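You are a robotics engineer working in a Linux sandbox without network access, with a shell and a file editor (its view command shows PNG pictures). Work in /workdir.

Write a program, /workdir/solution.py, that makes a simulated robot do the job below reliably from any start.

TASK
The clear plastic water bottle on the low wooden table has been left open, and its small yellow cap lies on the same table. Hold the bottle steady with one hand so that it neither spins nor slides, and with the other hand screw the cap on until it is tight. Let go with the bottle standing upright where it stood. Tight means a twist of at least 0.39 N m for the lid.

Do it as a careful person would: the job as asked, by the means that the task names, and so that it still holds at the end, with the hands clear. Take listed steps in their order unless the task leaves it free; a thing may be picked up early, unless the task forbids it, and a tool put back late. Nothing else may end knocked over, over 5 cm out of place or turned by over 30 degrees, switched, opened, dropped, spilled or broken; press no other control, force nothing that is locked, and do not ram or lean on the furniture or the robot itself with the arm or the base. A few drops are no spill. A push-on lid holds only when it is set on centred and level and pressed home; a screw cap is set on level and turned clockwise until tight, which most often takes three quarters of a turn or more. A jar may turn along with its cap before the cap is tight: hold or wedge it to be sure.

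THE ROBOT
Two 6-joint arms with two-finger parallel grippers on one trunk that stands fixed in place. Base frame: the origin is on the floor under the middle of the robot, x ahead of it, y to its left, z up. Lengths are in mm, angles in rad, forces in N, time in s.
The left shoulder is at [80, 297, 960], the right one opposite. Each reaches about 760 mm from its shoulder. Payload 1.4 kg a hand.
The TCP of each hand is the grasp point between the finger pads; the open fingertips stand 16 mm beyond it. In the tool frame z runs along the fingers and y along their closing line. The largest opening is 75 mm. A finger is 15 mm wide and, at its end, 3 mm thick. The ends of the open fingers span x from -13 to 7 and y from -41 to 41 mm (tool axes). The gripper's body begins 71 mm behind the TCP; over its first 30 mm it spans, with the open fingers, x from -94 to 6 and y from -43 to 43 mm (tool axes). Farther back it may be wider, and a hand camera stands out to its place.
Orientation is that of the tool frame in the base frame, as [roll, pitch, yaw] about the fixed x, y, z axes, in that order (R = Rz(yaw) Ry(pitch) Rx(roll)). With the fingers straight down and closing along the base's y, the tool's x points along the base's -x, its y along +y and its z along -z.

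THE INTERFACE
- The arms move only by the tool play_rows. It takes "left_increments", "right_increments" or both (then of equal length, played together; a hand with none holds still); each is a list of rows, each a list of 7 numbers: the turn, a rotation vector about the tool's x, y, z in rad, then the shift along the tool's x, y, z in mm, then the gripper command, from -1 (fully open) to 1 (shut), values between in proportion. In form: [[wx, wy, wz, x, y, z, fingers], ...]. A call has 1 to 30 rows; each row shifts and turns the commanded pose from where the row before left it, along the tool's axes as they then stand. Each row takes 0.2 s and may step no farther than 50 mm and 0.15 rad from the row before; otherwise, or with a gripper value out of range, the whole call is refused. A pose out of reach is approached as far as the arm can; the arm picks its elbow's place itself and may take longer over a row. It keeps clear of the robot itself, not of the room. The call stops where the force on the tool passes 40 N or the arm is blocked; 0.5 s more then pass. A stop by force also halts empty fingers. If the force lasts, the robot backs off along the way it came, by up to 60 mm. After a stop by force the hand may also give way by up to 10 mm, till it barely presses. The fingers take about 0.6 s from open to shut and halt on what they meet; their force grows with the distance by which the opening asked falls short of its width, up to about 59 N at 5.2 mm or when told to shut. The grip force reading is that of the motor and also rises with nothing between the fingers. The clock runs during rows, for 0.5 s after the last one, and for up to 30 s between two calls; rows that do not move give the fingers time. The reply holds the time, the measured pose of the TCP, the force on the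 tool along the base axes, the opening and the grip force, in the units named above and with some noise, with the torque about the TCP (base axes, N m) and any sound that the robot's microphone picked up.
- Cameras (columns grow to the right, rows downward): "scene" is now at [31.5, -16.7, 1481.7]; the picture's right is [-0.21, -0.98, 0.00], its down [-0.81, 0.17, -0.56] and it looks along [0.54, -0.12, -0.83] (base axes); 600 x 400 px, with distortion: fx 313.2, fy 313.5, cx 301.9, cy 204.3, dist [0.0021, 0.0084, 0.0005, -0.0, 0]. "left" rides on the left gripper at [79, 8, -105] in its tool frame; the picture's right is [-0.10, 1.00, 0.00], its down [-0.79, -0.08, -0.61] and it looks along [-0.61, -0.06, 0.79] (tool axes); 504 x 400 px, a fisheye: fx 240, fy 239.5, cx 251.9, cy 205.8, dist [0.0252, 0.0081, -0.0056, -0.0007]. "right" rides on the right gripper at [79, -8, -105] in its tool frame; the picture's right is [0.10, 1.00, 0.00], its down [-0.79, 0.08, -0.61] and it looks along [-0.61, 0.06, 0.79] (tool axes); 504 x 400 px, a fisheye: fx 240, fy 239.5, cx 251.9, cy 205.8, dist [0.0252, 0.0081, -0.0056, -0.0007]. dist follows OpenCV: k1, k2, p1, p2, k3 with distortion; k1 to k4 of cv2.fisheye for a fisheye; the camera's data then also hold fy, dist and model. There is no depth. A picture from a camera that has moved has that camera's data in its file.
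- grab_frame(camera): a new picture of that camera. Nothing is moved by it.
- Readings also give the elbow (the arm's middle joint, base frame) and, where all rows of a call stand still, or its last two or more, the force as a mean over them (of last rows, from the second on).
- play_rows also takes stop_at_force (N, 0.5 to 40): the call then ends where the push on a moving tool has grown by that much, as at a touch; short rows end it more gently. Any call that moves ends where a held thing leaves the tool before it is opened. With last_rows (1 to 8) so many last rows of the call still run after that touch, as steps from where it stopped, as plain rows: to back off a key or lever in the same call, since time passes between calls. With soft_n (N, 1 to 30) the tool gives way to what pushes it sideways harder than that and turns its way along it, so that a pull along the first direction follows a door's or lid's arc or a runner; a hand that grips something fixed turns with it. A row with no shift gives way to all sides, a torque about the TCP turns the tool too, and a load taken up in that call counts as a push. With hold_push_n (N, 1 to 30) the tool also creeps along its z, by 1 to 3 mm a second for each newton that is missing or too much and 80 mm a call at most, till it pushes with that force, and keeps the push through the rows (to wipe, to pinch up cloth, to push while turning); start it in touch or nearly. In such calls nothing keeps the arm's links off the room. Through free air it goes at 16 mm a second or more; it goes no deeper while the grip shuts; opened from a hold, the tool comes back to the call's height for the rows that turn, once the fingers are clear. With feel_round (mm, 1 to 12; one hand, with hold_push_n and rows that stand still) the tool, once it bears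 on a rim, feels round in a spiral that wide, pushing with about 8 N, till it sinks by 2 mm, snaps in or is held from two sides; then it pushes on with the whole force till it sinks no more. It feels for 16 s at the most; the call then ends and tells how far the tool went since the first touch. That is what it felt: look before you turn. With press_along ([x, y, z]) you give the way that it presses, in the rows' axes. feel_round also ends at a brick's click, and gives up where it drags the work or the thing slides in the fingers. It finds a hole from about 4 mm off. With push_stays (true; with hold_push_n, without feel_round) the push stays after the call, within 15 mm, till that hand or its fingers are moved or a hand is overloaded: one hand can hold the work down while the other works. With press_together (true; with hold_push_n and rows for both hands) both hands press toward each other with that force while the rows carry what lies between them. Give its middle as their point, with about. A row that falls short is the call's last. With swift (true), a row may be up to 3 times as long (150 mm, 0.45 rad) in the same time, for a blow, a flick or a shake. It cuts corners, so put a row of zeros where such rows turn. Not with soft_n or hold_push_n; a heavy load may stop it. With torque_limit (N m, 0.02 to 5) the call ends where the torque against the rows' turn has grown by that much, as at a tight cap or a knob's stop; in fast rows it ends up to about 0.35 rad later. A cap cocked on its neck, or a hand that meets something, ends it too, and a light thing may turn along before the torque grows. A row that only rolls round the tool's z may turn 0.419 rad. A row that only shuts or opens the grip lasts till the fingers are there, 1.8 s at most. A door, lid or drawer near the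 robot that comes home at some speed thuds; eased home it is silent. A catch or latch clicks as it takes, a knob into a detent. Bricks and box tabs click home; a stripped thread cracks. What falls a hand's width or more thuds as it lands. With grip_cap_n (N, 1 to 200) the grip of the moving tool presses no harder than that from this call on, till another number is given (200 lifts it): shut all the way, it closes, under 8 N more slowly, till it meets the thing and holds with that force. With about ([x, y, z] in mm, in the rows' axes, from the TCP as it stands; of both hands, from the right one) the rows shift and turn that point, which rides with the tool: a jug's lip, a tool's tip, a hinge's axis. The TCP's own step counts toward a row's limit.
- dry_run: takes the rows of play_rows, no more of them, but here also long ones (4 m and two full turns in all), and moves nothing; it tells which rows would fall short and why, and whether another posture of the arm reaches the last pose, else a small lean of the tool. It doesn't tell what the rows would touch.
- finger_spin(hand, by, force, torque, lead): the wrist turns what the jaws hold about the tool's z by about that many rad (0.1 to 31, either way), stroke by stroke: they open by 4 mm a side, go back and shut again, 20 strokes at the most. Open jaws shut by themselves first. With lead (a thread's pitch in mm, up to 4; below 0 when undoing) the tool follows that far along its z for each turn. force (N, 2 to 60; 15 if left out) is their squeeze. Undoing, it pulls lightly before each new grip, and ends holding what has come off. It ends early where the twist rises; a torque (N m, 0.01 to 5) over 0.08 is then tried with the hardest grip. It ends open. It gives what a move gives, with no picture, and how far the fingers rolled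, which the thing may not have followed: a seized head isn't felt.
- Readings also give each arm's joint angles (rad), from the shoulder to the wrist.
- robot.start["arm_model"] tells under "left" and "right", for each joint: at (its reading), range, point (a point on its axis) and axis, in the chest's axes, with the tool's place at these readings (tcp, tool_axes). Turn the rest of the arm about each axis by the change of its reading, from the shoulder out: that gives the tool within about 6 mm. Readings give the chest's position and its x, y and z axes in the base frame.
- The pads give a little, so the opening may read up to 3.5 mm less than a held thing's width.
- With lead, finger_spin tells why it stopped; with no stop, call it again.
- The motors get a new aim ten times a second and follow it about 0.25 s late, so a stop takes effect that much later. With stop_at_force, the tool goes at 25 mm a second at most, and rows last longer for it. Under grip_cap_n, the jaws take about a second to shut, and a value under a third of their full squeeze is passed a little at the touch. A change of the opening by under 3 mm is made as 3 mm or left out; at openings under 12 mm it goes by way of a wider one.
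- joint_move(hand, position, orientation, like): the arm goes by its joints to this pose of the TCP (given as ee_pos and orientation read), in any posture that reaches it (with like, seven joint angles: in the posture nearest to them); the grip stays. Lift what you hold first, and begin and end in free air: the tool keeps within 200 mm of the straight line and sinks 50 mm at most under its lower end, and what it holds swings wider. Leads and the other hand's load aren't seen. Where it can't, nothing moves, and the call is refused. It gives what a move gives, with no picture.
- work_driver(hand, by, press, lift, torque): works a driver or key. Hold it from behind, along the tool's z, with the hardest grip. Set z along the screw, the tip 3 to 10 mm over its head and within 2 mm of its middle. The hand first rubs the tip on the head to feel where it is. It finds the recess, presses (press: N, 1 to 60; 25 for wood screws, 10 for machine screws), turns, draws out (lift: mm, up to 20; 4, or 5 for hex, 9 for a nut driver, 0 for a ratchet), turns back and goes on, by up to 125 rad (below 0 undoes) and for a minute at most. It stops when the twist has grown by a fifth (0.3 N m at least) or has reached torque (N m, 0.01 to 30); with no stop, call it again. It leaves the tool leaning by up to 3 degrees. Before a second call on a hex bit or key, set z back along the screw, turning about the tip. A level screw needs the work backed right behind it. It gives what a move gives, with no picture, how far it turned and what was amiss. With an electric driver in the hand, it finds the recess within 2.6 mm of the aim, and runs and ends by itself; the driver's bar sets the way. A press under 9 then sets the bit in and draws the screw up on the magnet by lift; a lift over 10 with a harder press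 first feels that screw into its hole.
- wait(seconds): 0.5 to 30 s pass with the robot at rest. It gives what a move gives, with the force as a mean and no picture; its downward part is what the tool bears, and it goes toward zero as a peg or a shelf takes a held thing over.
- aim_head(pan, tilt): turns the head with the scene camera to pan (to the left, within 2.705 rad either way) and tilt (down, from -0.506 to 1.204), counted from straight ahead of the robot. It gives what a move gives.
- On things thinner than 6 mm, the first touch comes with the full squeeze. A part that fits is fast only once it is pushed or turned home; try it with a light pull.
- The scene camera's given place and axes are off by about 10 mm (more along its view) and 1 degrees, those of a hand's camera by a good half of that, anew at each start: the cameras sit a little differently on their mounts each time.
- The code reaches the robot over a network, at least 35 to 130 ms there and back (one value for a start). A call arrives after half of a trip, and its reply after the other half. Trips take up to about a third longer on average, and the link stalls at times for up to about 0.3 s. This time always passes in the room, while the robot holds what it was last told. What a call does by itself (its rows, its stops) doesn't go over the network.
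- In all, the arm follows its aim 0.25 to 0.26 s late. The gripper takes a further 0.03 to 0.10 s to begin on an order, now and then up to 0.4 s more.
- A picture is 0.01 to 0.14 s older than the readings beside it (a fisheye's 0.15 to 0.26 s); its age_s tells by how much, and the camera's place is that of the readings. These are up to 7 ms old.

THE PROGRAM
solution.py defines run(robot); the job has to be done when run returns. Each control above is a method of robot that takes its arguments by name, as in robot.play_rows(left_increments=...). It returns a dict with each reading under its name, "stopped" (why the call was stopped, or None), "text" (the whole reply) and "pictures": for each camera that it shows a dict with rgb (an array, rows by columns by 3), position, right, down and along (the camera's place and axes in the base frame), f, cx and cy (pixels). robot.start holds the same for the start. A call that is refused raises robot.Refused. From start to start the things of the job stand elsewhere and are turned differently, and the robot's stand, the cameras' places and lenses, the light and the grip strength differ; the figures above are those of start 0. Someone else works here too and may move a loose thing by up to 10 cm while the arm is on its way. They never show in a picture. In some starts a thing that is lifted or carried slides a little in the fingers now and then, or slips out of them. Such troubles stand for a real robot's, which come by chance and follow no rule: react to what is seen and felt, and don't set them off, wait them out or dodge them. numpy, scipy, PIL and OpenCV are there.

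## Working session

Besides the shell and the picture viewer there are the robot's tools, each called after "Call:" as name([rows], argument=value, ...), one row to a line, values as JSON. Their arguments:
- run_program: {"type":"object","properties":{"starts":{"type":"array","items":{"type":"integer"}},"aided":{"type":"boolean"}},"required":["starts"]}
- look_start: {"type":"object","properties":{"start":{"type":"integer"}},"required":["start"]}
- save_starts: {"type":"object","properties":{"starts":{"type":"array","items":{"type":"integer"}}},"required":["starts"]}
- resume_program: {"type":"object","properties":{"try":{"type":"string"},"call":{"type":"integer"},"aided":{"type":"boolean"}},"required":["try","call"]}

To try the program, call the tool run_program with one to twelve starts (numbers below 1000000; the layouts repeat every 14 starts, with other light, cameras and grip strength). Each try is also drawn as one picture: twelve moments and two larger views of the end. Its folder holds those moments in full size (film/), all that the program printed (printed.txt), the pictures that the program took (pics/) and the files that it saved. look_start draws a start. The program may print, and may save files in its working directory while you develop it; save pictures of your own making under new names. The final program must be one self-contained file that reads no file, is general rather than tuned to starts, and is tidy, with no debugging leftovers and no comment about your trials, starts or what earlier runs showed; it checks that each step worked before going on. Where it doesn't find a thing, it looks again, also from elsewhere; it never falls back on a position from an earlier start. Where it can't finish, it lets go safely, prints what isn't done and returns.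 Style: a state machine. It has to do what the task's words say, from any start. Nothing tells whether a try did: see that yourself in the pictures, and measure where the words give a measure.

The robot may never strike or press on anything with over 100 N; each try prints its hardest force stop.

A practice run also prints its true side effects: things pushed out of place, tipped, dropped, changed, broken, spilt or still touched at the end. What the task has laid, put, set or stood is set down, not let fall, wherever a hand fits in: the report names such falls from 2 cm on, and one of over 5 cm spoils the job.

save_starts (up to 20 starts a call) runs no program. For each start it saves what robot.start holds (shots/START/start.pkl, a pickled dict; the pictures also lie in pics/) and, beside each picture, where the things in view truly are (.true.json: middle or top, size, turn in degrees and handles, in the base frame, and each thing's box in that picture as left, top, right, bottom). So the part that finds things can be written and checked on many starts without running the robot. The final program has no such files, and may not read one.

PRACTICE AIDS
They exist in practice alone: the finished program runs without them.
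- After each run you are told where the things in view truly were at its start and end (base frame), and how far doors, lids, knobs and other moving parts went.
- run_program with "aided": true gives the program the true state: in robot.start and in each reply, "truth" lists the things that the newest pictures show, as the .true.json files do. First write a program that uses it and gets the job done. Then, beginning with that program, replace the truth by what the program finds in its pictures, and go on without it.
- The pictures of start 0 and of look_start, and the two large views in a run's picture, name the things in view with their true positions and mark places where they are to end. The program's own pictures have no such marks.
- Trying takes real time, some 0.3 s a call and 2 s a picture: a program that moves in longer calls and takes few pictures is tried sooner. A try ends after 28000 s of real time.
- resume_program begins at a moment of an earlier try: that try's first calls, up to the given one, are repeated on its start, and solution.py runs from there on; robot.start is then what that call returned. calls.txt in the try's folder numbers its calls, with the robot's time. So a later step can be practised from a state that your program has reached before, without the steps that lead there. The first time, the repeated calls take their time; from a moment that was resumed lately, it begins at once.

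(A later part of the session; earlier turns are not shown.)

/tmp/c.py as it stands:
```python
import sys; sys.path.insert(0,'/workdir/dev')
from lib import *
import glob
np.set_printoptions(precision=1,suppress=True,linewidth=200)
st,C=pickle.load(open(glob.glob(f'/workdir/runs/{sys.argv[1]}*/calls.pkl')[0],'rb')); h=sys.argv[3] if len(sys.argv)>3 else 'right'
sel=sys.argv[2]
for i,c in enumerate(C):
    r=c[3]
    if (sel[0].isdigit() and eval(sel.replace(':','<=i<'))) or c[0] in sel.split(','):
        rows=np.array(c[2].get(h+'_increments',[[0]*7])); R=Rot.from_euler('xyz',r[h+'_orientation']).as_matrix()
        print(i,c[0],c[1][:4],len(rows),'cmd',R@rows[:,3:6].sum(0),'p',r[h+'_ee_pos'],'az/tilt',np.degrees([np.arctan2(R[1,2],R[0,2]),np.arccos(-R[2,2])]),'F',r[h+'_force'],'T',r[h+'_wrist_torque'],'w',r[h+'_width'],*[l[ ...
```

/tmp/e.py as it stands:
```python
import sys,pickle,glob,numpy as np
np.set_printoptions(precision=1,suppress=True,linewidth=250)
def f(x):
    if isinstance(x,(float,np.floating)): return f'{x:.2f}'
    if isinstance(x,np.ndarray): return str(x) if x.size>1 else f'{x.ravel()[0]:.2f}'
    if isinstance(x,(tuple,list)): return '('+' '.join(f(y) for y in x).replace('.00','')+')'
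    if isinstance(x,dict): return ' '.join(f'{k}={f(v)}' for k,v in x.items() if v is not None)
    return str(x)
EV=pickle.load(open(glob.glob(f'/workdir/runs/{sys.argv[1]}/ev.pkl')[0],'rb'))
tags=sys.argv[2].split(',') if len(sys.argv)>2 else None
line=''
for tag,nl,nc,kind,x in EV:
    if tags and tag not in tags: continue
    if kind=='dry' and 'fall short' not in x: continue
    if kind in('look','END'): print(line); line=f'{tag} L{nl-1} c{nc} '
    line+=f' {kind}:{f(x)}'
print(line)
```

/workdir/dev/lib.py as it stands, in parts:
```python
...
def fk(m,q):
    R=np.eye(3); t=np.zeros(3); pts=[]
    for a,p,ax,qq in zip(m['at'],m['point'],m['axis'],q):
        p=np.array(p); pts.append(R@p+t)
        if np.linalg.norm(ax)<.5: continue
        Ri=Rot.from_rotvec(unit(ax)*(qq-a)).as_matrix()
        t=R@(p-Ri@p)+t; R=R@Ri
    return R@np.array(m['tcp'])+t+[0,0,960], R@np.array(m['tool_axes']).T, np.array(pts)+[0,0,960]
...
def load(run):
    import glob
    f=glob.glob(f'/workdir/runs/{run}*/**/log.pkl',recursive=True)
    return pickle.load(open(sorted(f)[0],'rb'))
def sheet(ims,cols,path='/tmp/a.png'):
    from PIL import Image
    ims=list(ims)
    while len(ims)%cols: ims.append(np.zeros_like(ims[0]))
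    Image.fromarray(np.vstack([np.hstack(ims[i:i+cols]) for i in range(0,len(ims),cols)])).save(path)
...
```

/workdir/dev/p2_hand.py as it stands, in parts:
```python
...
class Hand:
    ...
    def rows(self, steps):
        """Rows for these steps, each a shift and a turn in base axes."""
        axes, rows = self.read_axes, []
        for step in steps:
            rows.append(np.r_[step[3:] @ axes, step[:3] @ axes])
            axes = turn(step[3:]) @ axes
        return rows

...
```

Call:
run_program(starts=[10,3], aided=true)

```text
start 10: the program ran to its end; ended at 199 s after 166 calls; force stops 0; side effects: none; picture: runs/014_start10/film.png
truly, at the start (base frame, mm): water bottle middle [466.0, 29.0, 556.0], turned -3.0 degrees; lid middle [440.0, -70.0, 456.0], turned 180.0 degrees; printer front door middle [411.0, -505.0, 598.0], turned to -0.0 degrees (shut 0.0, open 88.0); printed page middle [575.0, -505.0, 655.0], its own corners [[435.0, -397.0, 655.0], [435.0, -613.0, 655.0], [714.0, -613.0, 655.0], [714.0, -397.0, 655.0]], 100% lying open; storage bin lid middle [722.0, -35.0, 645.0], turned 180.0 degrees; paper bundle middle [723.0, -157.0, 564.0], turned -88.0 degrees
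truly, at the end (base frame, mm): water bottle middle [468.0, 30.0, 556.0], turned 1.0 degrees; lid middle [468.0, 30.0, 660.0], turned -46.0 degrees; storage bin lid middle [722.0, -35.0, 645.0], turned 180.0 degrees; paper bundle middle [724.0, 88.0, 566.0], turned -88.0 degrees; paper bundle middle [721.0, 88.0, 546.0], turned -90.0 degrees; paper bundle middle [720.0, 86.0, 525.0], turned -90.0 degrees; storage bin middle [722.0, -35.0, 550.0], turned 180.0 degrees; paper bundle middle [725.0, 89.0, 506.0], turned -90.0 degrees; paper bundle middle [723.0, -157.0, 564.0], turned -88.0 degrees; paper bundle middle [722.0, 89.0, 485.0], turned -90.0 degrees; paper bundle middle [723.0, -155.0, 540.0], turned -89.0 degrees; paper bundle middle [723.0, 87.0, 463.0], turned -89.0 degrees; paper bundle middle [720.0, -156.0, 515.0], turned -91.0 degrees; paper bundle middle [725.0, -155.0, 490.0], turned -89.0 degrees; paper bundle middle [722.0, -154.0, 465.0], turned -89.0 degrees
truly, parts that move: printer front door turns from 0 (shut) to 88 (open) degrees: -0 at the start, -0 to -0 on the way, -0 at the end
Done: the cap is tight, at about 0.56 N m, and the bottle stands free.
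survey locate_bottle hold_bottle locate_bottle hold_bottle locate_cap take_cap find_neck S T T T T turn_cap check_home let_go

start 3: the program ran to its end; ended at 290 s after 231 calls; force stops 0; side effects: none; picture: runs/014_start3/film.png
truly, at the start (base frame, mm): water bottle middle [491.0, 176.0, 556.0], turned 158.0 degrees; lid middle [490.0, -70.0, 456.0], turned 180.0 degrees; storage bin lid middle [772.0, -35.0, 645.0], turned 180.0 degrees
truly, at the end (base frame, mm): water bottle middle [488.0, 172.0, 556.0], turned 157.0 degrees; lid middle [488.0, 172.0, 660.0], turned -53.0 degrees; paper bundle middle [774.0, 88.0, 566.0], turned -88.0 degrees; storage bin lid middle [772.0, -35.0, 645.0], turned 180.0 degrees; paper bundle middle [771.0, 88.0, 546.0], turned -90.0 degrees; paper bundle middle [770.0, 86.0, 525.0], turned -90.0 degrees; paper bundle middle [775.0, 89.0, 506.0], turned -90.0 degrees; paper bundle middle [772.0, 89.0, 485.0], turned -90.0 degrees; paper bundle middle [773.0, 87.0, 463.0], turned -89.0 degrees; storage bin middle [772.0, -35.0, 550.0], turned 180.0 degrees
Done: the cap is tight, at about 0.64 N m, and the bottle stands free.
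.. S S S S S T T T T T turn_cap check_home let_go
```

```bash
cd /workdir; python3 /tmp/e.py 014_start10 survey,locate_bottle,hold_bottle,locate_cap,take_cap,find_neck,aim_cap,set_on | sed 's/water bottle/B/g' | cut -c1-330; echo; python3 /tmp/e.py 014_start3 take_cap,find_neck,aim_cap,set_on | sed 's/water bottle/B/g'| cut -c1-330
```

```text
survey L0 c1  look:(left [359.4 163.8 858.8] B=((466 29 556) -3 0) lid=((440 -70 456) 180 0)) find_cap:[434.7 -60.2 478.7] update:(True [434.7 -60.2 478.7])
survey L1 c2  look:(right [ 346.  -192.3  798.8] B=((466 29 556) -3 0) lid=((440 -70 456) 180 0)) find_cap:[450.9 -62.3 433.8] update:(True [441.1 -69.8 457.6])
survey L1 c2  END:twist=0.00
locate_bottle L2 c4  look:(left [361.2 271.  749. ] B=((466 29 556) -3 0) lid=((440 -70 456) 180 0)) find_bottle:[468.9  32.2 647.5] fit_collar:([473.1  15.6 641.5] 0.98) update:(True [467.6  29.2 646.7])
locate_bottle L2 c4  END:twist=0.00
hold_bottle L3 c6  look:(left [413.2 177.7 718.3] B=((466 29 556) -3 0) lid=((440 -70 456) 180 0)) seek_collar:([473.2  17.4 643.1] 0.99) update:(True [471.1  23.1 644.1])
hold_bottle L4 c8  look:(left [415.1 160.1 634.6] B=((466 29 556) -3 0) lid=((440 -70 456) 180 0)) seek_collar:([475.3  10.6 646. ] 0.99) update:(True [470.9  22.5 644.2])
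hold_bottle L5 c10  look:(left [423.2 132.3 546.7] B=((466 29 556) -3 0) lid=((440 -70 456) 180 0)) seek_collar:([469.7  26.8 643.4] 0.98) update:(True [470.4  24.6 644.5]) settle:0.50
hold_bottle L6 c14  look:(left [447.1  81.9 516.7] B=((466 29 556) -3 0) lid=((440 -70 456) 180 0)) label_scores:0.45
hold_bottle L6 c17  END:twist=0.00
locate_bottle L7 c19  look:(left [358.9 267.9 744.7] B=((466 29 556) -3 0) lid=((440 -70 456) 180 0)) find_bottle:[463.   33.3 650.1] fit_collar:([470.5  23.6 645.7] 0.99) update:(True [466.6  33.1 649. ])
locate_bottle L7 c19  END:twist=0.00
hold_bottle L8 c21  look:(left [406.1 182.6 717.7] B=((466 29 556) -3 0) lid=((440 -70 456) 180 0)) seek_collar:([475.9  10.7 641.7] 0.99) update:(True [472.1  20.6 643.7])
hold_bottle L9 c23  look:(left [418.4 157.7 632.4] B=((466 29 556) -3 0) lid=((440 -70 456) 180 0)) seek_collar:([478.4   3.3 647.1] 0.98) update:(True [471.8  21.2 644.1])
hold_bottle L10 c25  look:(left [429.1 131.4 544.4] B=((466 29 556) -3 0) lid=((440 -70 456) 180 0)) seek_collar:([467.6  31.8 640.3] 0.98) update:(True [470.5  24.2 644.4]) settle:3.89
hold_bottle L11 c34  look:(left [443.1  81.3 514.9] B=((466 29 556) -3 0) lid=((440 -70 456) 180 0)) label_scores:0.58 settle:1.36
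hold_bottle L11 c36  END:twist=0.00
locate_cap L12 c39  look:(right [412.2 -83.5 729. ] B=((467 29 556) -3 0) lid=((440 -70 456) 180 0)) find_cap:[446.9 -66.3 434.3] update:(True [440.  -69.5 455.1])
locate_cap L12 c39  END:twist=0.00
take_cap L13 c42  look:(right [408.2 -79.1 585.1] B=((467 29 556) -3 0) lid=((440 -70 456) 180 0)) seek:([447.8 -63.7 446.1] 0.96) update:(True [442.6 -66.1 450.8])
take_cap L14 c44  look:(right [423.3 -71.  516.6] B=((467 29 556) -3 0) lid=((440 -70 456) 180 0)) seek:([445.5 -65.1 450.7] 0.93) update:(True [443.6 -65.9 451.6]) settle:0.21
take_cap L15 c46  look:(right [437.  -68.4 478.4] B=((467 29 556) -3 0) lid=((440 -70 456) 180 0)) seek:([442.6 -66.  453.5] 0.94) update:(True [442.6 -66.1 453.3]) settle:1.26
take_cap L16 c48  look:(right [436.2 -67.4 466.9] B=((467 29 556) -3 0) lid=((440 -70 456) 180 0)) fit_outline:([441.9 -64.9 454. ] [0. 0. 1.] 0.81) update:(True [441.9 -65.3 453.8])
take_cap L16 c53  END:held=[ 4.   0.  12.8] tilt=45.00 twist=0.00
find_neck L17 c55  look:(right [464.5  17.2 757.1] B=((467 29 556) -3 0) lid=((468 16 746) -151 1)) seek_collar:([466.6  34.1 647.6] 0.94) update:(True [466.6  34.  647.8])
find_neck L18 c57  look:(right [462.5  29.5 725.5] B=((467 29 556) -3 0) lid=((467 28 715) -151 1)) seek_collar:([465.9  34.4 648.4] 0.94) update:(True [466.   34.2 648.3])
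find_neck L19 c59  look:(right [461.8  30.3 699.1] B=((467 29 556) -3 0) lid=((466 29 688) -151 0)) seek_collar:([467.   34.5 648.2] 0.92) update:(True [466.5  34.1 648.4])
find_neck L19 c59  END:held=[ 4.   0.  12.8] tilt=45.00 twist=0.00 stroke=[80. 20.] neck=[466.5  34.1 648.4] settle:0.84
aim_cap L20 c67  look:(right [462.4  29.3 684.9] B=((467 29 556) -3 0) lid=((467 28 674) -151 1)) seek_collar:([467.7  36.2 647.3] 0.92) update:(True [466.8  34.8 647.9]) fit_outline:([466.2  34.  673.4] [0. 0. 1.] 1) settle:1.00
aim_cap L21 c70  look:(right [463.8  29.9 684. ] B=((467 29 556) -3 0) lid=((468 29 673) -151 1)) seek_collar:([466.3  33.9 649.1] 0.91) update:(True [466.7  34.5 648.5]) fit_outline:([467.9  34.7 672.7] [0. 0. 1.] 1)
aim_cap L21 c70  END:held=[ 3.7  0.  12.4] tilt=45.00 twist=0.00 stroke=[80. 20.] neck=[466.7  34.5 648.5] settle:1.12
set_on L22 c72  look:(right [461.9  30.9 673.4] B=((467 29 557) -3 0) lid=((467 29 663) -151 0)) seek_collar:([466.5  36.3 647.9] 0.95) gap_over_collar:5.31
set_on L22 c72  END:held=[ 3.7  0.  12.4] tilt=45.00 twist=0.00 stroke=[80. 20.] neck=[466.7  34.5 648.5]


take_cap L8 c24  look:(right [464.6 -84.7 590.5] B=((491 176 557) 158 0) lid=((490 -70 456) 180 0)) seek:([503.1 -71.8 433.6] 0.89) update:(True [496.5 -74.3 441.1])
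take_cap L9 c26  look:(right [480.  -79.9 508.3] B=((491 176 556) 158 0) lid=((490 -70 456) 180 0)) seek:([499.7 -71.6 439. ] 0.89) update:(True [497.9 -72.5 440. ]) settle:1.24
take_cap L10 c28  look:(right [491.2 -75.6 466.6] B=((491 176 556) 158 0) lid=((490 -70 456) 180 0)) seek:([497.6 -71.8 441.9] 0.88) update:(True [497.  -72.1 441.9]) settle:1.23
take_cap L11 c30  look:(right [490.7 -73.4 454.8] B=((491 176 556) 158 0) lid=((490 -70 456) 180 0)) fit_outline:([497.2 -69.9 442.3] [0. 0. 1.] 0.86) update:(True [496.6 -70.7 442.3])
take_cap L11 c35  END:held=[ 4.3  0.  13.2] tilt=45.00 twist=0.00
find_neck L12 c37  look:(right [483.1 175.1 767.3] B=((491 176 556) 158 0) lid=((480 183 763) -151 2)) seek_collar:([497.8 171.3 640.4] 0.72) update:(True [497.4 171.  641. ])
find_neck L13 c39  look:(right [493.8 163.9 714.9] B=((491 176 556) 158 0) lid=((489 173 711) -150 1)) seek_collar:([499.5 170.6 640.7] 0.92) update:(True [499.1 170.6 640.8])
find_neck L14 c41  look:(right [492.5 164.1 691.2] B=((491 176 556) 158 0) lid=((488 172 687) -150 1)) seek_collar:([498.8 172.6 640.9] 0.94) update:(True [498.4 171.5 641.2]) dry:right hand would fall short: row 2 (row 2: the arm is stretched; short by 3.0 mm and 0.157 rad; no clear posture reaches the last pose from here; it d
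find_neck L14 c41  END:held=[ 4.3  0.  13.2] tilt=45.00 twist=0.00 stroke=[72. 20.] neck=[498.4 171.5 641.2] settle:1.18
aim_cap L15 c43  look:(right [494.6 167.  679.8] B=((491 175 556) 158 0) lid=((491 174 676) -150 0)) seek_collar:([499.5 173.9 640.3] 0.90) update:(True [498.5 172.3 641. ]) fit_outline:([498.8 171.9 668. ] [0. 0. 1.] 0.97) settle:2.33
aim_cap L16 c51  look:(right [492.4 166.1 676.5] B=((491 175 556) 158 0) lid=((488 174 674) -150 2)) seek_collar:([500.6 173.5 639.7] 0.93) update:(True [499.3 172.4 640.5]) fit_outline:([496.7 171.4 665. ] [0. 0. 1.] 1)
aim_cap L16 c51  END:held=[ 3.9 -0.  12.8] tilt=48.10 twist=0.00 stroke=[72. 20.] neck=[499.3 172.4 640.5] settle:2.07
set_on L17 c60  look:(right [499.5 172.4 672.3] B=((491 175 556) 158 0) lid=((496 180 671) -150 5)) seek_collar:([498.5 173.1 639.8] 0.92) gap_over_collar:13.84
set_on L17 c61  END:held=[ 3.9 -0.  12.8] tilt=48.10 twist=0.00 stroke=[72. 20.] neck=[499.3 172.4 640.5] settle:0.34
aim_cap L18 c62  look:(right [495.1 167.1 677.5] B=((491 175 556) 158 0) lid=((491 175 674) -150 3)) seek_collar:([499.1 173.  640.7] 0.94) update:(True [499.  172.7 640.7]) fit_outline:([499.6 172.5 666.2] [-0. -0.  1.] 1) settle:0.77
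aim_cap L19 c63  look:(right [495.1 167.1 677.6] B=((491 175 556) 158 0) lid=((491 175 674) -150 3)) seek_collar:([499.4 173.4 640.6] 0.94) update:(True [499.1 172.9 640.7]) fit_outline:([499.6 172.5 666.3] [-0. -0.  1.] 1)
aim_cap L19 c63  END:held=[ 3.8 -0.  12.8] tilt=48.10 twist=0.00 stroke=[72. 20.] neck=[499.1 172.9 640.7] settle:3.11
set_on L20 c72  look:(right [499.9 173.2 672.3] B=((491 175 557) 158 0) lid=((497 181 670) -150 4)) seek_collar:([498.5 173.4 639.9] 0.92) gap_over_collar:14.02
set_on L20 c73  END:held=[ 3.8 -0.  12.8] tilt=48.10 twist=0.00 stroke=[72. 20.] neck=[499.1 172.9 640.7] settle:0.67
aim_cap L21 c75  look:(right [494.2 168.  678. ] B=((491 175 557) 158 0) lid=((491 175 675) -150 3)) seek_collar:([498.6 173.9 641. ] 0.93) update:(True [498.7 173.4 640.9]) fit_outline:([498.7 173.3 666.7] [-0. -0.  1.] 1) settle:0.76
aim_cap L22 c76  look:(right [494.2 168.  678.1] B=((491 175 557) 158 0) lid=((491 175 675) -150 3)) seek_collar:([499.1 174.1 640.8] 0.93) update:(True [498.7 173.5 641. ]) fit_outline:([498.7 173.3 666.6] [0. 0. 1.] 1)
aim_cap L22 c76  END:held=[ 3.8 -0.  12.8] tilt=48.10 twist=0.00 stroke=[72. 20.] neck=[498.7 173.5 641. ] settle:0.18
set_on L23 c81  look:(right [497.7 172.7 672.6] B=((491 175 556) 158 0) lid=((494 180 671) -150 4)) seek_collar:([499.  173.9 639.7] 0.91) gap_over_collar:13.92
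set_on L23 c82  END:held=[ 3.8 -0.  12.8] tilt=48.10 twist=0.00 stroke=[72. 20.] neck=[498.7 173.5 641. ] settle:0.66
aim_cap L24 c87  look:(right [494.6 168.2 677.5] B=((491 175 556) 158 0) lid=((491 176 675) -150 3)) seek_collar:([499.8 174.4 639.9] 0.92) update:(True [499.  173.5 640.6]) fit_outline:([499.2 173.6 666.2] [-0. -0.  1.] 1) settle:0.56
aim_cap L25 c88  look:(right [494.6 168.2 677.4] B=((491 175 556) 158 0) lid=((491 176 675) -150 3)) seek_collar:([500.  174.5 639.7] 0.92) update:(True [499.1 173.6 640.3]) fit_outline:([499.2 173.6 666.1] [-0. -0.  1.] 1)
aim_cap L25 c88  END:held=[ 3.8 -0.  12.8] tilt=48.10 twist=0.00 stroke=[72. 20.] neck=[499.1 173.6 640.3] settle:1.18
set_on L26 c94  look:(right [501.1 177.3 672.3] B=((491 175 557) 158 0) lid=((497 185 670) -150 4)) seek_collar:([498.7 171.9 640.3] 0.89) gap_over_collar:14.54
set_on L26 c95  END:held=[ 3.8 -0.  12.8] tilt=48.10 twist=0.00 stroke=[72. 20.] neck=[499.1 173.6 640.3] settle:0.91
aim_cap L27 c100  look:(right [495.1 168.3 677.4] B=((491 175 557) 158 0) lid=((490 177 674) -150 3)) seek_collar:([501.5 173.1 640.2] 0.90) update:(True [500.2 172.9 640.4]) fit_outline:([499.7 173.7 666.1] [-0. -0.  1.] 1) settle:1.19
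aim_cap L28 c101  look:(right [495.2 168.3 677.5] B=((491 175 557) 158 0) lid=((490 177 674) -150 3)) seek_collar:([500.9 172.4 640.6] 0.91) update:(True [500.6 172.6 640.5]) fit_outline:([499.8 173.7 666.1] [-0.  0.  1.] 1)
aim_cap L28 c101  END:held=[ 3.8 -0.  12.8] tilt=48.10 twist=0.00 stroke=[72. 20.] neck=[500.6 172.6 640.5] settle:0.96
set_on L29 c108  look:(right [495.5 166.6 666.8] B=((491 175 557) 157 0) lid=((492 174 664) -151 3)) seek_collar:([499.9 172.5 640.4] 0.92) gap_over_collar:6.49
set_on L29 c108  END:held=[ 3.8 -0.  12.8] tilt=48.10 twist=0.00 stroke=[72. 20.] neck=[500.6 172.6 640.5]
```

```bash
cd /workdir; python3 /tmp/e.py 014_start3 turn_cap,regrip,check_home,let_go | sed 's/water bottle/B/g'| cut -c1-250;  python3 /tmp/c.py 014_start3 turn_cap | awk '{print}' | sed 's/cmd.*az/az/' | cut -c1-120; cd dev; python3 - <<'E'
from lib import *
L=load('014_start10'); M=load('014_start3')
sheet([L[i]['view']['rgb'] for i in (2,5,6)]+[M[i]['view']['rgb'] for i in (2,5,6)],3)
E
```

```text
turn_cap L29 c110  END:held=[ 3.8 -0.  12.8] tilt=48.10 twist=0.05 stroke=[72. 20.] neck=[500.6 172.6 640.5]
regrip L30 c112  look:(right [494.3 167.2 667.7] B=((491 173 557) 157 1) lid=((491 171 663) -180 1)) seek:([505.2 170.4 640.2] 0.88) gap_over_collar:5.45
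regrip L31 c114  look:(right [503.2 166.  664.4] B=((491 173 557) 157 1) lid=((491 172 663) -180 1)) seek:([505.  180.5 643.3] 0)
regrip L32 c115  look:(right [502.2 164.8 662.2] B=((491 173 557) 157 1) lid=((491 172 663) -180 1)) seek:([501.5 175.7 640.5] 0.90) gap_over_collar:5.04 settle:12.54
regrip L32 c121  END:held=[-4.2 -0.   8.9] tilt=48.10 twist=0.05 stroke=[72. 20.] neck=[501.5 175.7 640.5]
turn_cap L32 c124  END:held=[-4.2 -0.   8.9] tilt=48.10 twist=0.04 stroke=[72. 20.] neck=[501.5 175.7 640.5]
regrip L33 c126  look:(right [494.5 164.5 656.8] B=((489 170 557) 156 0) lid=((489 169 662) 129 0)) seek:([502.5 168.  641.1] 0.98) gap_over_collar:4.69
regrip L34 c128  look:(right [501.  173.4 665.9] B=((489 170 557) 157 0) lid=((489 170 662) 129 0)) seek:([504.4 181.3 628.4] 0)
regrip L35 c129  look:(right [499.4 171.9 663.5] B=((489 170 557) 157 0) lid=((489 170 662) 129 0)) seek:([500.5 173.8 640.5] 0.94) gap_over_collar:4.76 settle:5.16
regrip L35 c135  END:held=[-8.6 -0.   8.7] tilt=48.10 twist=0.04 stroke=[72. 20.] neck=[500.5 173.8 640.5]
turn_cap L35 c138  END:held=[-8.6 -0.   8.7] tilt=48.10 twist=0.08 stroke=[72. 20.] neck=[500.5 173.8 640.5]
regrip L36 c140  look:(right [495.  166.8 657.2] B=((488 169 557) 156 1) lid=((490 167 662) 78 1)) seek:([502.  164.9 642.2] 1) gap_over_collar:4.24
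regrip L37 c142  look:(right [504.  175.7 681.4] B=((488 169 557) 156 1) lid=((490 167 662) 78 1)) seek:([497.4 162.6 643.3] 0.88) gap_over_collar:3.41 settle:0.65
regrip L37 c144  END:held=[ 7.2  0.  14. ] tilt=48.10 twist=0.08 stroke=[72. 20.] neck=[497.4 162.6 643.3]
turn_cap L37 c147  END:held=[ 7.2  0.  14. ] tilt=48.10 twist=0.08 stroke=[72. 20.] neck=[497.4 162.6 643.3]
regrip L38 c149  look:(right [504.9 172.6 675.9] B=((490 169 557) 157 2) lid=((492 167 662) 27 2)) seek:([506.2 163.5 640.5] 0.98) gap_over_collar:3.53
regrip L39 c151  look:(right [501.1 160.8 678. ] B=((489 169 557) 157 2) lid=((492 167 662) 27 2)) seek:([500.3 169.  638.7] 0.85) gap_over_collar:3.27 settle:2.01
regrip L39 c157  END:held=[ 3.7 -0.  13.3] tilt=48.10 twist=0.08 stroke=[72. 20.] neck=[500.3 169.  638.7]
turn_cap L39 c160  END:held=[ 3.7 -0.  13.3] tilt=48.10 twist=0.02 stroke=[72. 20.] neck=[500.3 169.  638.7]
regrip L40 c162  look:(right [501.9 171.5 671. ] B=((490 169 557) 157 2) lid=((492 166 661) -25 2)) seek:([503.9 163.9 640.7] 0.96) gap_over_collar:3.13
regrip L41 c164  look:(right [502.7 168.4 672.9] B=((490 169 557) 157 2) lid=((492 166 661) -25 2)) seek:([500.7 167.1 640.1] 0.85) gap_over_collar:2.57 settle:1.88
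regrip L41 c170  END:held=[ 5.4 -0.  13. ] tilt=48.10 twist=0.02 stroke=[72. 20.] neck=[500.7 167.1 640.1]
turn_cap L41 c173  END:held=[ 5.4 -0.  13. ] tilt=48.10 twist=0.64 stroke=[72. 20.] neck=[500.7 167.1 640.1]
check_home L42 c175  look:(right [499.7 164.7 665.2] B=((490 169 557) 157 2) lid=((492 166 661) -53 2)) seek:([502.4 166.5 640. ] 1) gap_over_collar:2.65
check_home L42 c175  END:held=[ 5.4 -0.  13. ] tilt=48.10 twist=0.64 stroke=[72. 20.] neck=[502.4 166.5 640. ]
let_go L43 c180  look:(right [498.7 162.5 687.6] B=((488 172 556) 157 0) lid=((488 172 660) -53 0)) seek:([497.3 171.5 638.6] 0.92) gap_over_collar:2.92
let_go L43 c181  END:held=[ 5.4 -0.  13. ] tilt=48.10 twist=0.64 stroke=[72. 20.] neck=[497.3 171.5 638.6]
108 turn_cap play 6 az/tilt [32.8 45.1] F [-6.9, -9.9, 3.3] T [0.02, -0.15, 0.14] w 30.4
109 turn_cap play 5 az/tilt [20.4 44.7] F [-5.2, -6.8, 2.1] T [-0.07, -0.21, 0.11] w 30.4
121 turn_cap play 6 az/tilt [55.  48.8] F [-8.6, -8.5, 4.8] T [0.16, -0.08, 0.08] w 30.4
122 turn_cap play 6 az/tilt [36.7 40.7] F [-1.3, -4.3, 0.3] T [0.15, 0.2, 0.04] w 30.4
123 turn_cap play 6 az/tilt [20.4 40.8] F [6.3, 6.6, -1.4] T [-0.05, 0.28, 0.12] w 30.4
135 turn_cap play 6 az/tilt [55.7 42.5] F [-3.0, -3.2, -1.8] T [0.1, -0.19, 0.1] w 30.4
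136 turn_cap play 6 az/tilt [36.8 40. ] F [4.4, 4.9, -4.4] T [-0.18, -0.04, 0.06] w 30.4
137 turn_cap play 6 az/tilt [19.8 39.9] F [7.4, 8.6, -2.3] T [-0.44, 0.07, 0.11] w 30.4
144 turn_cap play 6 az/tilt [57.2 41.8] F [5.6, 6.0, -0.9] T [-0.28, -0.11, 0.15] w 30.4
145 turn_cap play 6 az/tilt [39.1 41.2] F [-7.1, -7.6, 2.9] T [-0.26, -0.16, 0.13] w 30.4
146 turn_cap play 6 az/tilt [20.2 40.2] F [-6.2, -5.3, 4.2] T [-0.42, -0.1, 0.13] w 30.4
157 turn_cap play 6 az/tilt [56.9 41.2] F [-9.7, -10.0, 3.0] T [0.18, -0.22, 0.08] w 30.4
158 turn_cap play 6 az/tilt [38.5 40.9] F [-4.5, -5.4, 1.6] T [-0.24, -0.11, 0.08] w 30.4
159 turn_cap play 6 az/tilt [19.8 40.4] F [0.3, 0.5, 1.3] T [-0.34, 0.12, 0.09] w 30.4
170 turn_cap play 6 az/tilt [57.2 42.6] F [2.2, 0.6, 0.6] T [-0.37, -0.1, 0.34] w 30.4
171 turn_cap play 4 az/tilt [47.9 42.1] F [1.4, -0.3, -0.1] T [-0.16, -0.1, 0.57] w 30.4
172 turn_cap play 3 az/tilt [44.2 42. ] F [1.7, 0.6, -0.2] T [-0.16, -0.14, 0.79] w 30.4
```

View /tmp/a.png

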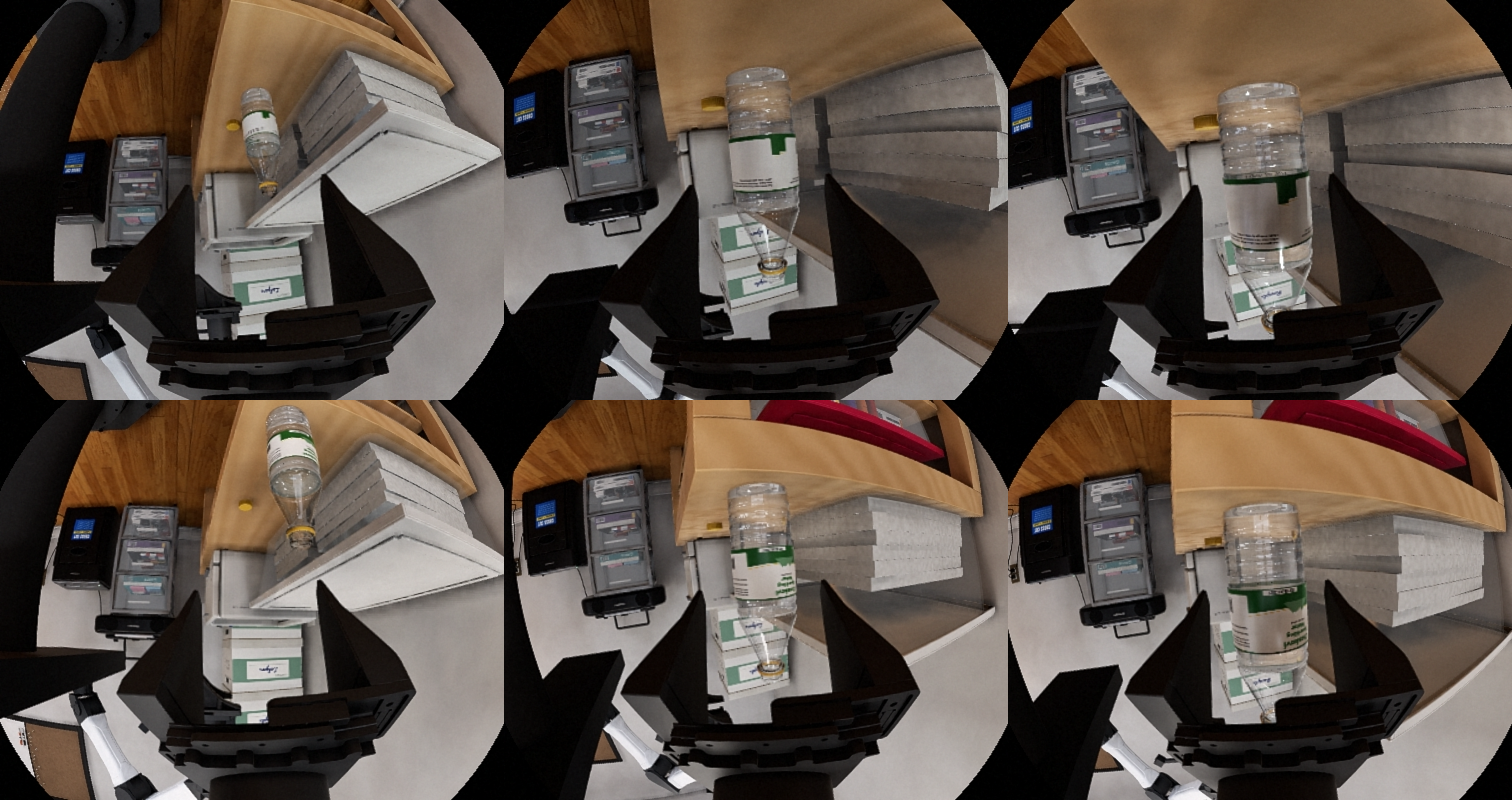

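```bash
cd /workdir/dev; python3 - <<'E'
from lib import *
np.set_printoptions(precision=2,suppress=True,linewidth=200)
for run in ('014_start3','014_start10'):
    st,C=pickle.load(open(f'/workdir/runs/{run}/calls.pkl','rb'))
    m=st['arm_model']['right']
    sel=list(range(99,101))+list(range(109,124)) if run.endswith('3') else range(70,82)
    for i in sel:
        c=C[i]; r=c[3]; R=Rot.from_euler('xyz',r['right_orientation']).as_matrix(); _,_,pts=fk(m,r['right_joint angles'])
        print(i,c[0],c[1],r['time_s'],len(c[2].get('right_increments',[])),r['right_ee_pos'],np.degrees([np.arctan2(R[1,2],R[0,2]),np.arccos(-R[2,2])]).round(1),r['right_joint angles'],'sh-wr',np.linalg.norm(pts[4]-pts[1]).round())
    print(np.array(m['range']).T); print(pts)
E
```

```text
99 aim_cap wait 156.0 0 [495.1, 168.3, 677.4] [50.5 45.1] [0.808, 1.412, 0.0, 0.909, 0.035, 1.518, -0.003] sh-wr 488.0
100 aim_cap wait 157.3 0 [495.2, 168.3, 677.5] [50.5 45.1] [0.808, 1.412, 0.0, 0.909, 0.035, 1.518, -0.003] sh-wr 488.0
109 turn_cap play_rows 174.2 5 [494.3, 165.5, 666.6] [20.4 44.7] [0.887, 1.508, 0.0, 0.733, 0.195, 1.936, 0.422] sh-wr 501.0
110 regrip play_rows 175.8 4 [494.3, 167.1, 667.6] [20.3 45.1] [0.888, 1.504, 0.0, 0.737, 0.188, 1.941, 0.436] sh-wr 500.0
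111 regrip wait 176.9 0 [494.3, 167.2, 667.7] [20.3 45.1] [0.888, 1.504, 0.0, 0.737, 0.188, 1.941, 0.436] sh-wr 500.0
112 regrip play_rows 180.0 11 [507.3, 169.8, 677.6] [71.1 42.6] [0.75, 1.676, 0.0, 0.314, 0.469, 1.246, -0.354] sh-wr 516.0
113 regrip wait 181.1 0 [503.2, 166.0, 664.4] [71.7 41.6] [0.75, 1.703, 0.0, 0.304, 0.473, 1.246, -0.354] sh-wr 516.0
114 regrip wait 182.4 0 [502.2, 164.8, 662.2] [71.9 41.3] [0.75, 1.703, 0.0, 0.309, 0.473, 1.246, -0.354] sh-wr 516.0
115 regrip play_rows 184.1 3 [506.0, 174.8, 681.4] [73.2 44.3] [0.747, 1.649, 0.0, 0.368, 0.422, 1.211, -0.333] sh-wr 515.0
116 regrip play_rows 185.8 5 [496.5, 167.6, 661.3] [74.7 42. ] [0.749, 1.702, 0.0, 0.319, 0.468, 1.211, -0.33] sh-wr 516.0
117 regrip play_rows 187.0 3 [500.7, 170.6, 668.9] [74.1 43. ] [0.747, 1.702, 0.0, 0.298, 0.469, 1.21, -0.332] sh-wr 516.0
118 regrip play_rows 188.1 2 [500.8, 169.8, 670.6] [73.5 43.5] [0.747, 1.618, 0.0, 0.469, 0.368, 1.211, -0.333] sh-wr 513.0
119 regrip play_rows 189.1 2 [494.1, 163.8, 655.9] [75.1 41. ] [0.749, 1.723, 0.0, 0.288, 0.496, 1.213, -0.333] sh-wr 516.0
120 regrip play_rows 190.7 4 [497.6, 167.3, 657.4] [74.3 42.2] [0.749, 1.714, 0.0, 0.311, 0.459, 1.211, -0.337] sh-wr 516.0
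121 turn_cap play_rows 192.5 6 [517.9, 186.8, 698.7] [55.  48.8] [0.787, 1.489, 0.0, 0.691, 0.117, 1.44, -0.065] sh-wr 503.0
122 turn_cap play_rows 194.3 6 [492.8, 163.5, 656.9] [36.7 40.7] [0.84, 1.517, 0.0, 0.726, 0.199, 1.7, 0.199] sh-wr 501.0
123 turn_cap play_rows 196.2 6 [493.9, 164.8, 657.6] [20.4 40.8] [0.878, 1.627, 0.0, 0.483, 0.391, 1.902, 0.436] sh-wr 512.0
[[-2.58 -1.54  0.    0.03 -1.54  0.03 -2.06]
 [ 3.02  2.06  0.    3.05  1.54  3.11  2.06]]
[[  60.   -300.    919.1 ]
 [  72.77 -284.58  960.  ]
 [  72.77 -284.58  960.  ]
 [ 241.09  -81.79  945.16]
 [ 395.    103.74  870.88]
 [ 443.51  162.09  835.07]
 [ 444.86  145.8   784.79]]
70 set_on play_rows 107.7 28 [461.8, 31.0, 673.5] [49.4 44.3] [0.648, 1.061, 0.0, 1.749, -0.429, 1.421, -0.079] sh-wr 376.0
71 set_on wait 108.8 0 [461.9, 30.9, 673.4] [49.6 44.4] [0.648, 1.061, 0.0, 1.749, -0.431, 1.421, -0.079] sh-wr 376.0
72 turn_cap play_rows 110.8 6 [462.9, 32.3, 674.0] [31.8 44.5] [0.709, 1.059, 0.0, 1.754, -0.442, 1.679, 0.19] sh-wr 375.0
73 turn_cap play_rows 112.2 4 [461.5, 31.8, 674.0] [20.6 44.9] [0.747, 1.063, 0.0, 1.742, -0.408, 1.84, 0.358] sh-wr 378.0
74 regrip play_rows 113.8 4 [462.0, 31.9, 674.4] [20.5 45. ] [0.747, 1.063, 0.0, 1.738, -0.407, 1.843, 0.361] sh-wr 378.0
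75 regrip wait 114.8 0 [462.0, 32.0, 674.4] [20.5 45. ] [0.747, 1.063, 0.0, 1.738, -0.407, 1.843, 0.361] sh-wr 378.0
76 regrip play_rows 118.0 12 [476.0, 35.7, 684.5] [79.5 45.5] [0.553, 1.117, 0.0, 1.503, -0.079, 1.014, -0.586] sh-wr 417.0
77 regrip wait 119.1 0 [476.1, 35.7, 684.6] [79.5 45.5] [0.553, 1.117, 0.0, 1.503, -0.079, 1.014, -0.586] sh-wr 417.0
78 regrip play_rows 121.1 6 [462.0, 21.3, 670.6] [80.2 44.2] [0.546, 1.112, 0.0, 1.578, -0.117, 1.018, -0.606] sh-wr 405.0
79 regrip play_rows 122.1 2 [458.5, 18.9, 670.4] [80.6 43.7] [0.545, 1.105, 0.0, 1.588, -0.11, 1.018, -0.606] sh-wr 404.0
80 regrip play_rows 123.2 3 [464.6, 23.2, 676.6] [79.7 44.7] [0.546, 1.1, 0.0, 1.578, -0.117, 1.018, -0.6] sh-wr 405.0
81 regrip play_rows 124.2 2 [463.2, 22.5, 675.3] [79.4 44.9] [0.546, 1.1, 0.0, 1.592, -0.134, 1.018, -0.6] sh-wr 403.0
[[-2.58 -1.54  0.    0.03 -1.54  0.03 -2.06]
 [ 3.02  2.06  0.    3.05  1.54  3.11  2.06]]
[[  60.   -300.    919.1 ]
 [  77.08 -289.62  960.  ]
 [  77.08 -289.62  960.  ]
 [ 278.14 -167.41 1079.75]
 [ 415.37  -84.05  885.19]
 [ 478.41  -45.79  845.2 ]
 [ 454.68  -38.48  798.34]]
```

```bash
cd /workdir/dev; python3 - <<'E'
from lib import *
np.set_printoptions(precision=1,suppress=True,linewidth=200)
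for run,sel in (('014_start3',list(range(108,125))+list(range(134,139))),('014_start10',range(74,88))):
    st,C=pickle.load(open(f'/workdir/runs/{run}/calls.pkl','rb'))
    m=st['arm_model']['right']
    aim=np.array(st['right_ee_pos']); A=Rot.from_euler('xyz',st['right_orientation']).as_matrix()
    for i,c in enumerate(C):
        r=c[3]; rows=np.array(c[2].get('right_increments',np.zeros((0,7))))
        first=A@rows[0,3:6] if len(rows) else 0
        for row in rows: aim=aim+A@row[3:6]; A=A@Rot.from_rotvec(row[:3]).as_matrix()
        R=Rot.from_euler('xyz',r['right_orientation']).as_matrix()
        if i in sel: print(i,c[0],c[1][:4],len(rows),'aim',aim,np.degrees(np.arccos(-A[2,2])).round(1),'1st',first,'p',r['right_ee_pos'],np.degrees(np.arccos(-R[2,2])).round(1),'fk',fk(m,r['right_joint angles'])[0],'L',r['left_ee_pos'],r['left_force'],r['right_width'])
E
```

```text
108 turn_cap play 6 aim [496.3 168.6 669.7] 45.5 1st [2.1 2.3 9.2] p [493.8, 165.6, 665.6] 45.1 fk [493.5 166.1 665.6] L [484.8, 178.5, 522.8] [0.4, 0.9, 0.3] 30.4
109 turn_cap play 5 aim [495.6 170.  669.7] 45.4 1st [0. 0. 0.] p [494.3, 165.5, 666.6] 44.7 fk [494.2 165.5 665.9] L [484.8, 178.5, 522.8] [1.3, -0.4, 0.5] 30.4
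110 regrip play 4 aim [495.6 170.  669.7] 45.4 1st [0. 0. 0.] p [494.3, 167.1, 667.6] 45.1 fk [494.9 166.9 668. ] L [484.8, 178.5, 522.8] [0.3, 1.3, 0.1] 60.6
111 regrip wait 0 aim [495.6 170.  669.7] 45.4 1st 0 p [494.3, 167.2, 667.7] 45.1 fk [494.9 166.9 668. ] L [484.8, 178.5, 522.8] [0.9, 0.3, -0.2] 60.6
112 regrip play 11 aim [510.3 168.7 678.3] 43.2 1st [ 5.9  2.3 10.6] p [507.3, 169.8, 677.6] 42.6 fk [507.7 169.9 677.8] L [484.8, 178.5, 522.8] [0.1, 0.2, 0.4] 60.6
113 regrip wait 0 aim [510.3 168.7 678.3] 43.2 1st 0 p [503.2, 166.0, 664.4] 41.6 fk [503.3 165.8 664.1] L [484.8, 178.5, 522.8] [0.1, 1.2, -0.4] 60.6
114 regrip wait 0 aim [510.3 168.7 678.3] 43.2 1st 0 p [502.2, 164.8, 662.2] 41.3 fk [502.3 164.9 662.3] L [484.8, 178.5, 522.8] [0.1, 0.0, 0.0] 60.6
115 regrip play 3 aim [511.6 177.  693.1] 45.7 1st [ 4.2  4.2 10.9] p [506.0, 174.8, 681.4] 44.3 fk [506.3 174.8 681.8] L [484.8, 178.5, 522.8] [0.2, -0.4, 1.7] 60.6
116 regrip play 5 aim [497.7 165.4 660.5] 41.9 1st [ -7.4  -6.  -17.1] p [496.5, 167.6, 661.3] 42.0 fk [496.4 167.4 661.1] L [484.7, 178.4, 522.8] [-0.1, 1.2, -0.4] 60.6
117 regrip play 3 aim [505.9 170.7 675.8] 43.8 1st [ 5.3  3.9 10.6] p [500.7, 170.6, 668.9] 43.0 fk [501.1 170.2 668.6] L [484.7, 178.5, 522.8] [1.1, 0.2, 0.7] 60.6
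118 regrip play 2 aim [503.1 167.7 670.1] 43.4 1st [-1.5 -1.4 -2.9] p [500.8, 169.8, 670.6] 43.5 fk [501.2 170.  670.9] L [484.7, 178.5, 522.8] [0.4, 1.5, 2.0] 60.6
119 regrip play 2 aim [496.4 163.3 654.7] 41.3 1st [ -5.2  -3.5 -10.8] p [494.1, 163.8, 655.9] 41.0 fk [493.8 164.4 656.1] L [484.7, 178.5, 522.8] [1.0, 0.1, -0.3] 60.6
120 regrip play 4 aim [496.4 163.3 654.7] 41.3 1st [0. 0. 0.] p [497.6, 167.3, 657.4] 42.2 fk [497.  167.6 657.5] L [484.6, 178.4, 522.8] [0.4, 0.4, 1.3] 30.4
121 turn_cap play 6 aim [498.5 168.8 664. ] 42.1 1st [ 3.4  6.  10.3] p [517.9, 186.8, 698.7] 48.8 fk [518.3 186.5 698.9] L [484.2, 175.6, 523.3] [0.2, 0.4, -0.2] 30.4
122 turn_cap play 6 aim [497.6 169.  662.9] 42.1 1st [0. 0. 0.] p [492.8, 163.5, 656.9] 40.7 fk [492.8 163.8 657.1] L [483.5, 176.0, 522.8] [-0.2, -0.4, -0.9] 30.4
123 turn_cap play 6 aim [497.5 169.6 661.9] 42.3 1st [0. 0. 0.] p [493.9, 164.8, 657.6] 40.8 fk [493.3 164.9 656.7] L [483.4, 176.2, 522.7] [-0.7, 0.4, 0.4] 30.4
124 regrip play 4 aim [497.5 169.6 661.9] 42.3 1st [0. 0. 0.] p [494.5, 164.5, 656.8] 40.6 fk [494.  164.8 656.6] L [483.4, 176.3, 522.7] [0.2, -0.3, 0.2] 60.3
134 regrip play 4 aim [498.2 162.2 658.5] 42.0 1st [0. 0. 0.] p [495.5, 162.6, 653.4] 41.8 fk [495.2 162.6 653.6] L [483.0, 176.7, 522.6] [-0.5, -0.6, 1.4] 30.4
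135 turn_cap play 6 aim [499.6 168.6 667.7] 43.1 1st [ 3.2  5.8 10.4] p [496.2, 164.5, 660.6] 42.5 fk [496.7 164.5 660.9] L [483.0, 176.2, 522.6] [-0.8, -0.3, 1.6] 30.4
136 turn_cap play 6 aim [498.5 170.1 666.7] 42.9 1st [0. 0. 0.] p [489.9, 160.7, 654.0] 40.0 fk [489.8 161.4 654.2] L [481.7, 175.2, 522.6] [0.6, -0.6, 0.6] 30.4
137 turn_cap play 6 aim [498.4 172.2 665.7] 42.4 1st [0. 0. 0.] p [491.8, 161.0, 654.9] 39.9 fk [492.  160.6 654.5] L [482.0, 175.2, 522.7] [0.0, -0.5, -0.7] 30.4
138 regrip play 4 aim [498.4 172.2 665.7] 42.4 1st [0. 0. 0.] p [495.0, 166.8, 657.2] 41.4 fk [494.9 167.2 657.2] L [481.9, 175.2, 522.7] [-0.1, -0.9, 0.6] 60.3
74 regrip play 4 aim [460.9  33.8 671.8] 44.9 1st [0. 0. 0.] p [462.0, 31.9, 674.4] 45.0 fk [462.5  32.1 674.7] L [471.9, 24.8, 516.9] [-0.3, 0.8, 3.4] 60.5
75 regrip wait 0 aim [460.9  33.8 671.8] 44.9 1st 0 p [462.0, 32.0, 674.4] 45.0 fk [462.5  32.1 674.7] L [471.9, 24.8, 516.9] [-0.4, 0.9, 3.8] 60.5
76 regrip play 12 aim [475.4  33.  678.7] 45.2 1st [5.  1.5 9.1] p [476.0, 35.7, 684.5] 45.5 fk [475.7  35.6 684.4] L [472.0, 24.8, 516.9] [-0.7, 1.4, 2.0] 60.5
77 regrip wait 0 aim [475.4  33.  678.7] 45.2 1st 0 p [476.1, 35.7, 684.6] 45.5 fk [475.7  35.6 684.4] L [472.0, 24.8, 516.9] [-1.3, 1.2, 3.9] 60.5
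78 regrip play 6 aim [466.1  20.3 677. ] 44.7 1st [5.1 1.8 8.6] p [462.0, 21.3, 670.6] 44.2 fk [461.8  21.4 670.5] L [472.0, 24.8, 516.9] [-1.1, 1.5, 3.0] 60.5
79 regrip play 2 aim [463.1  19.3 679.3] 44.2 1st [-2.7 -1.  -1.2] p [458.5, 18.9, 670.4] 43.7 fk [459.1  19.1 670.7] L [472.0, 24.8, 516.9] [-0.9, 0.2, 2.7] 60.5
80 regrip play 3 aim [470.6  25.3 686.3] 45.6 1st [4.4 3.7 3.3] p [464.6, 23.2, 676.6] 44.7 fk [464.5  23.2 676.4] L [472.1, 24.8, 516.8] [-1.8, 0.9, 2.1] 60.5
81 regrip play 2 aim [465.2  21.7 681.6] 45.3 1st [-2.6 -1.8 -2.1] p [463.2, 22.5, 675.3] 44.9 fk [462.8  22.1 674.4] L [472.0, 24.8, 516.8] [-0.9, 1.1, 2.6] 60.5
82 regrip play 2 aim [461.2  18.7 674.6] 44.0 1st [-2.5 -1.7 -5.8] p [458.5, 20.4, 672.3] 44.0 fk [458.2  20.3 672. ] L [472.1, 24.8, 516.8] [-0.7, 1.0, 2.3] 60.5
83 regrip play 4 aim [461.2  18.7 674.6] 44.0 1st [0. 0. 0.] p [460.3, 19.0, 671.7] 43.8 fk [460.7  19.3 672.3] L [471.5, 24.9, 516.8] [-0.8, 0.5, 2.5] 30.4
84 turn_cap play 6 aim [462.4  26.7 679.7] 44.7 1st [1.1 4.4 6.6] p [458.2, 23.3, 672.1] 43.8 fk [457.9  23.5 671.6] L [471.8, 25.1, 516.7] [-0.5, 1.2, 1.9] 30.4
85 turn_cap play 6 aim [463.   31.  678.3] 44.8 1st [0. 0. 0.] p [458.3, 27.7, 671.9] 43.4 fk [458.4  27.7 671.8] L [472.2, 25.2, 516.8] [-0.1, 1.2, 2.1] 30.4
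86 turn_cap play 6 aim [461.1  33.5 669.5] 44.0 1st [-3.2 -2.5 -7.4] p [457.8, 30.8, 671.5] 43.3 fk [457.3  31.  671.4] L [472.4, 25.2, 516.9] [-0.2, 0.7, 1.8] 30.4
87 turn_cap play 3 aim [461.7  35.2 669. ] 44.0 1st [0. 0. 0.] p [458.2, 32.1, 671.6] 43.1 fk [457.9  31.6 671.1] L [472.6, 25.4, 516.9] [0.7, 0.1, 1.1] 30.4
```

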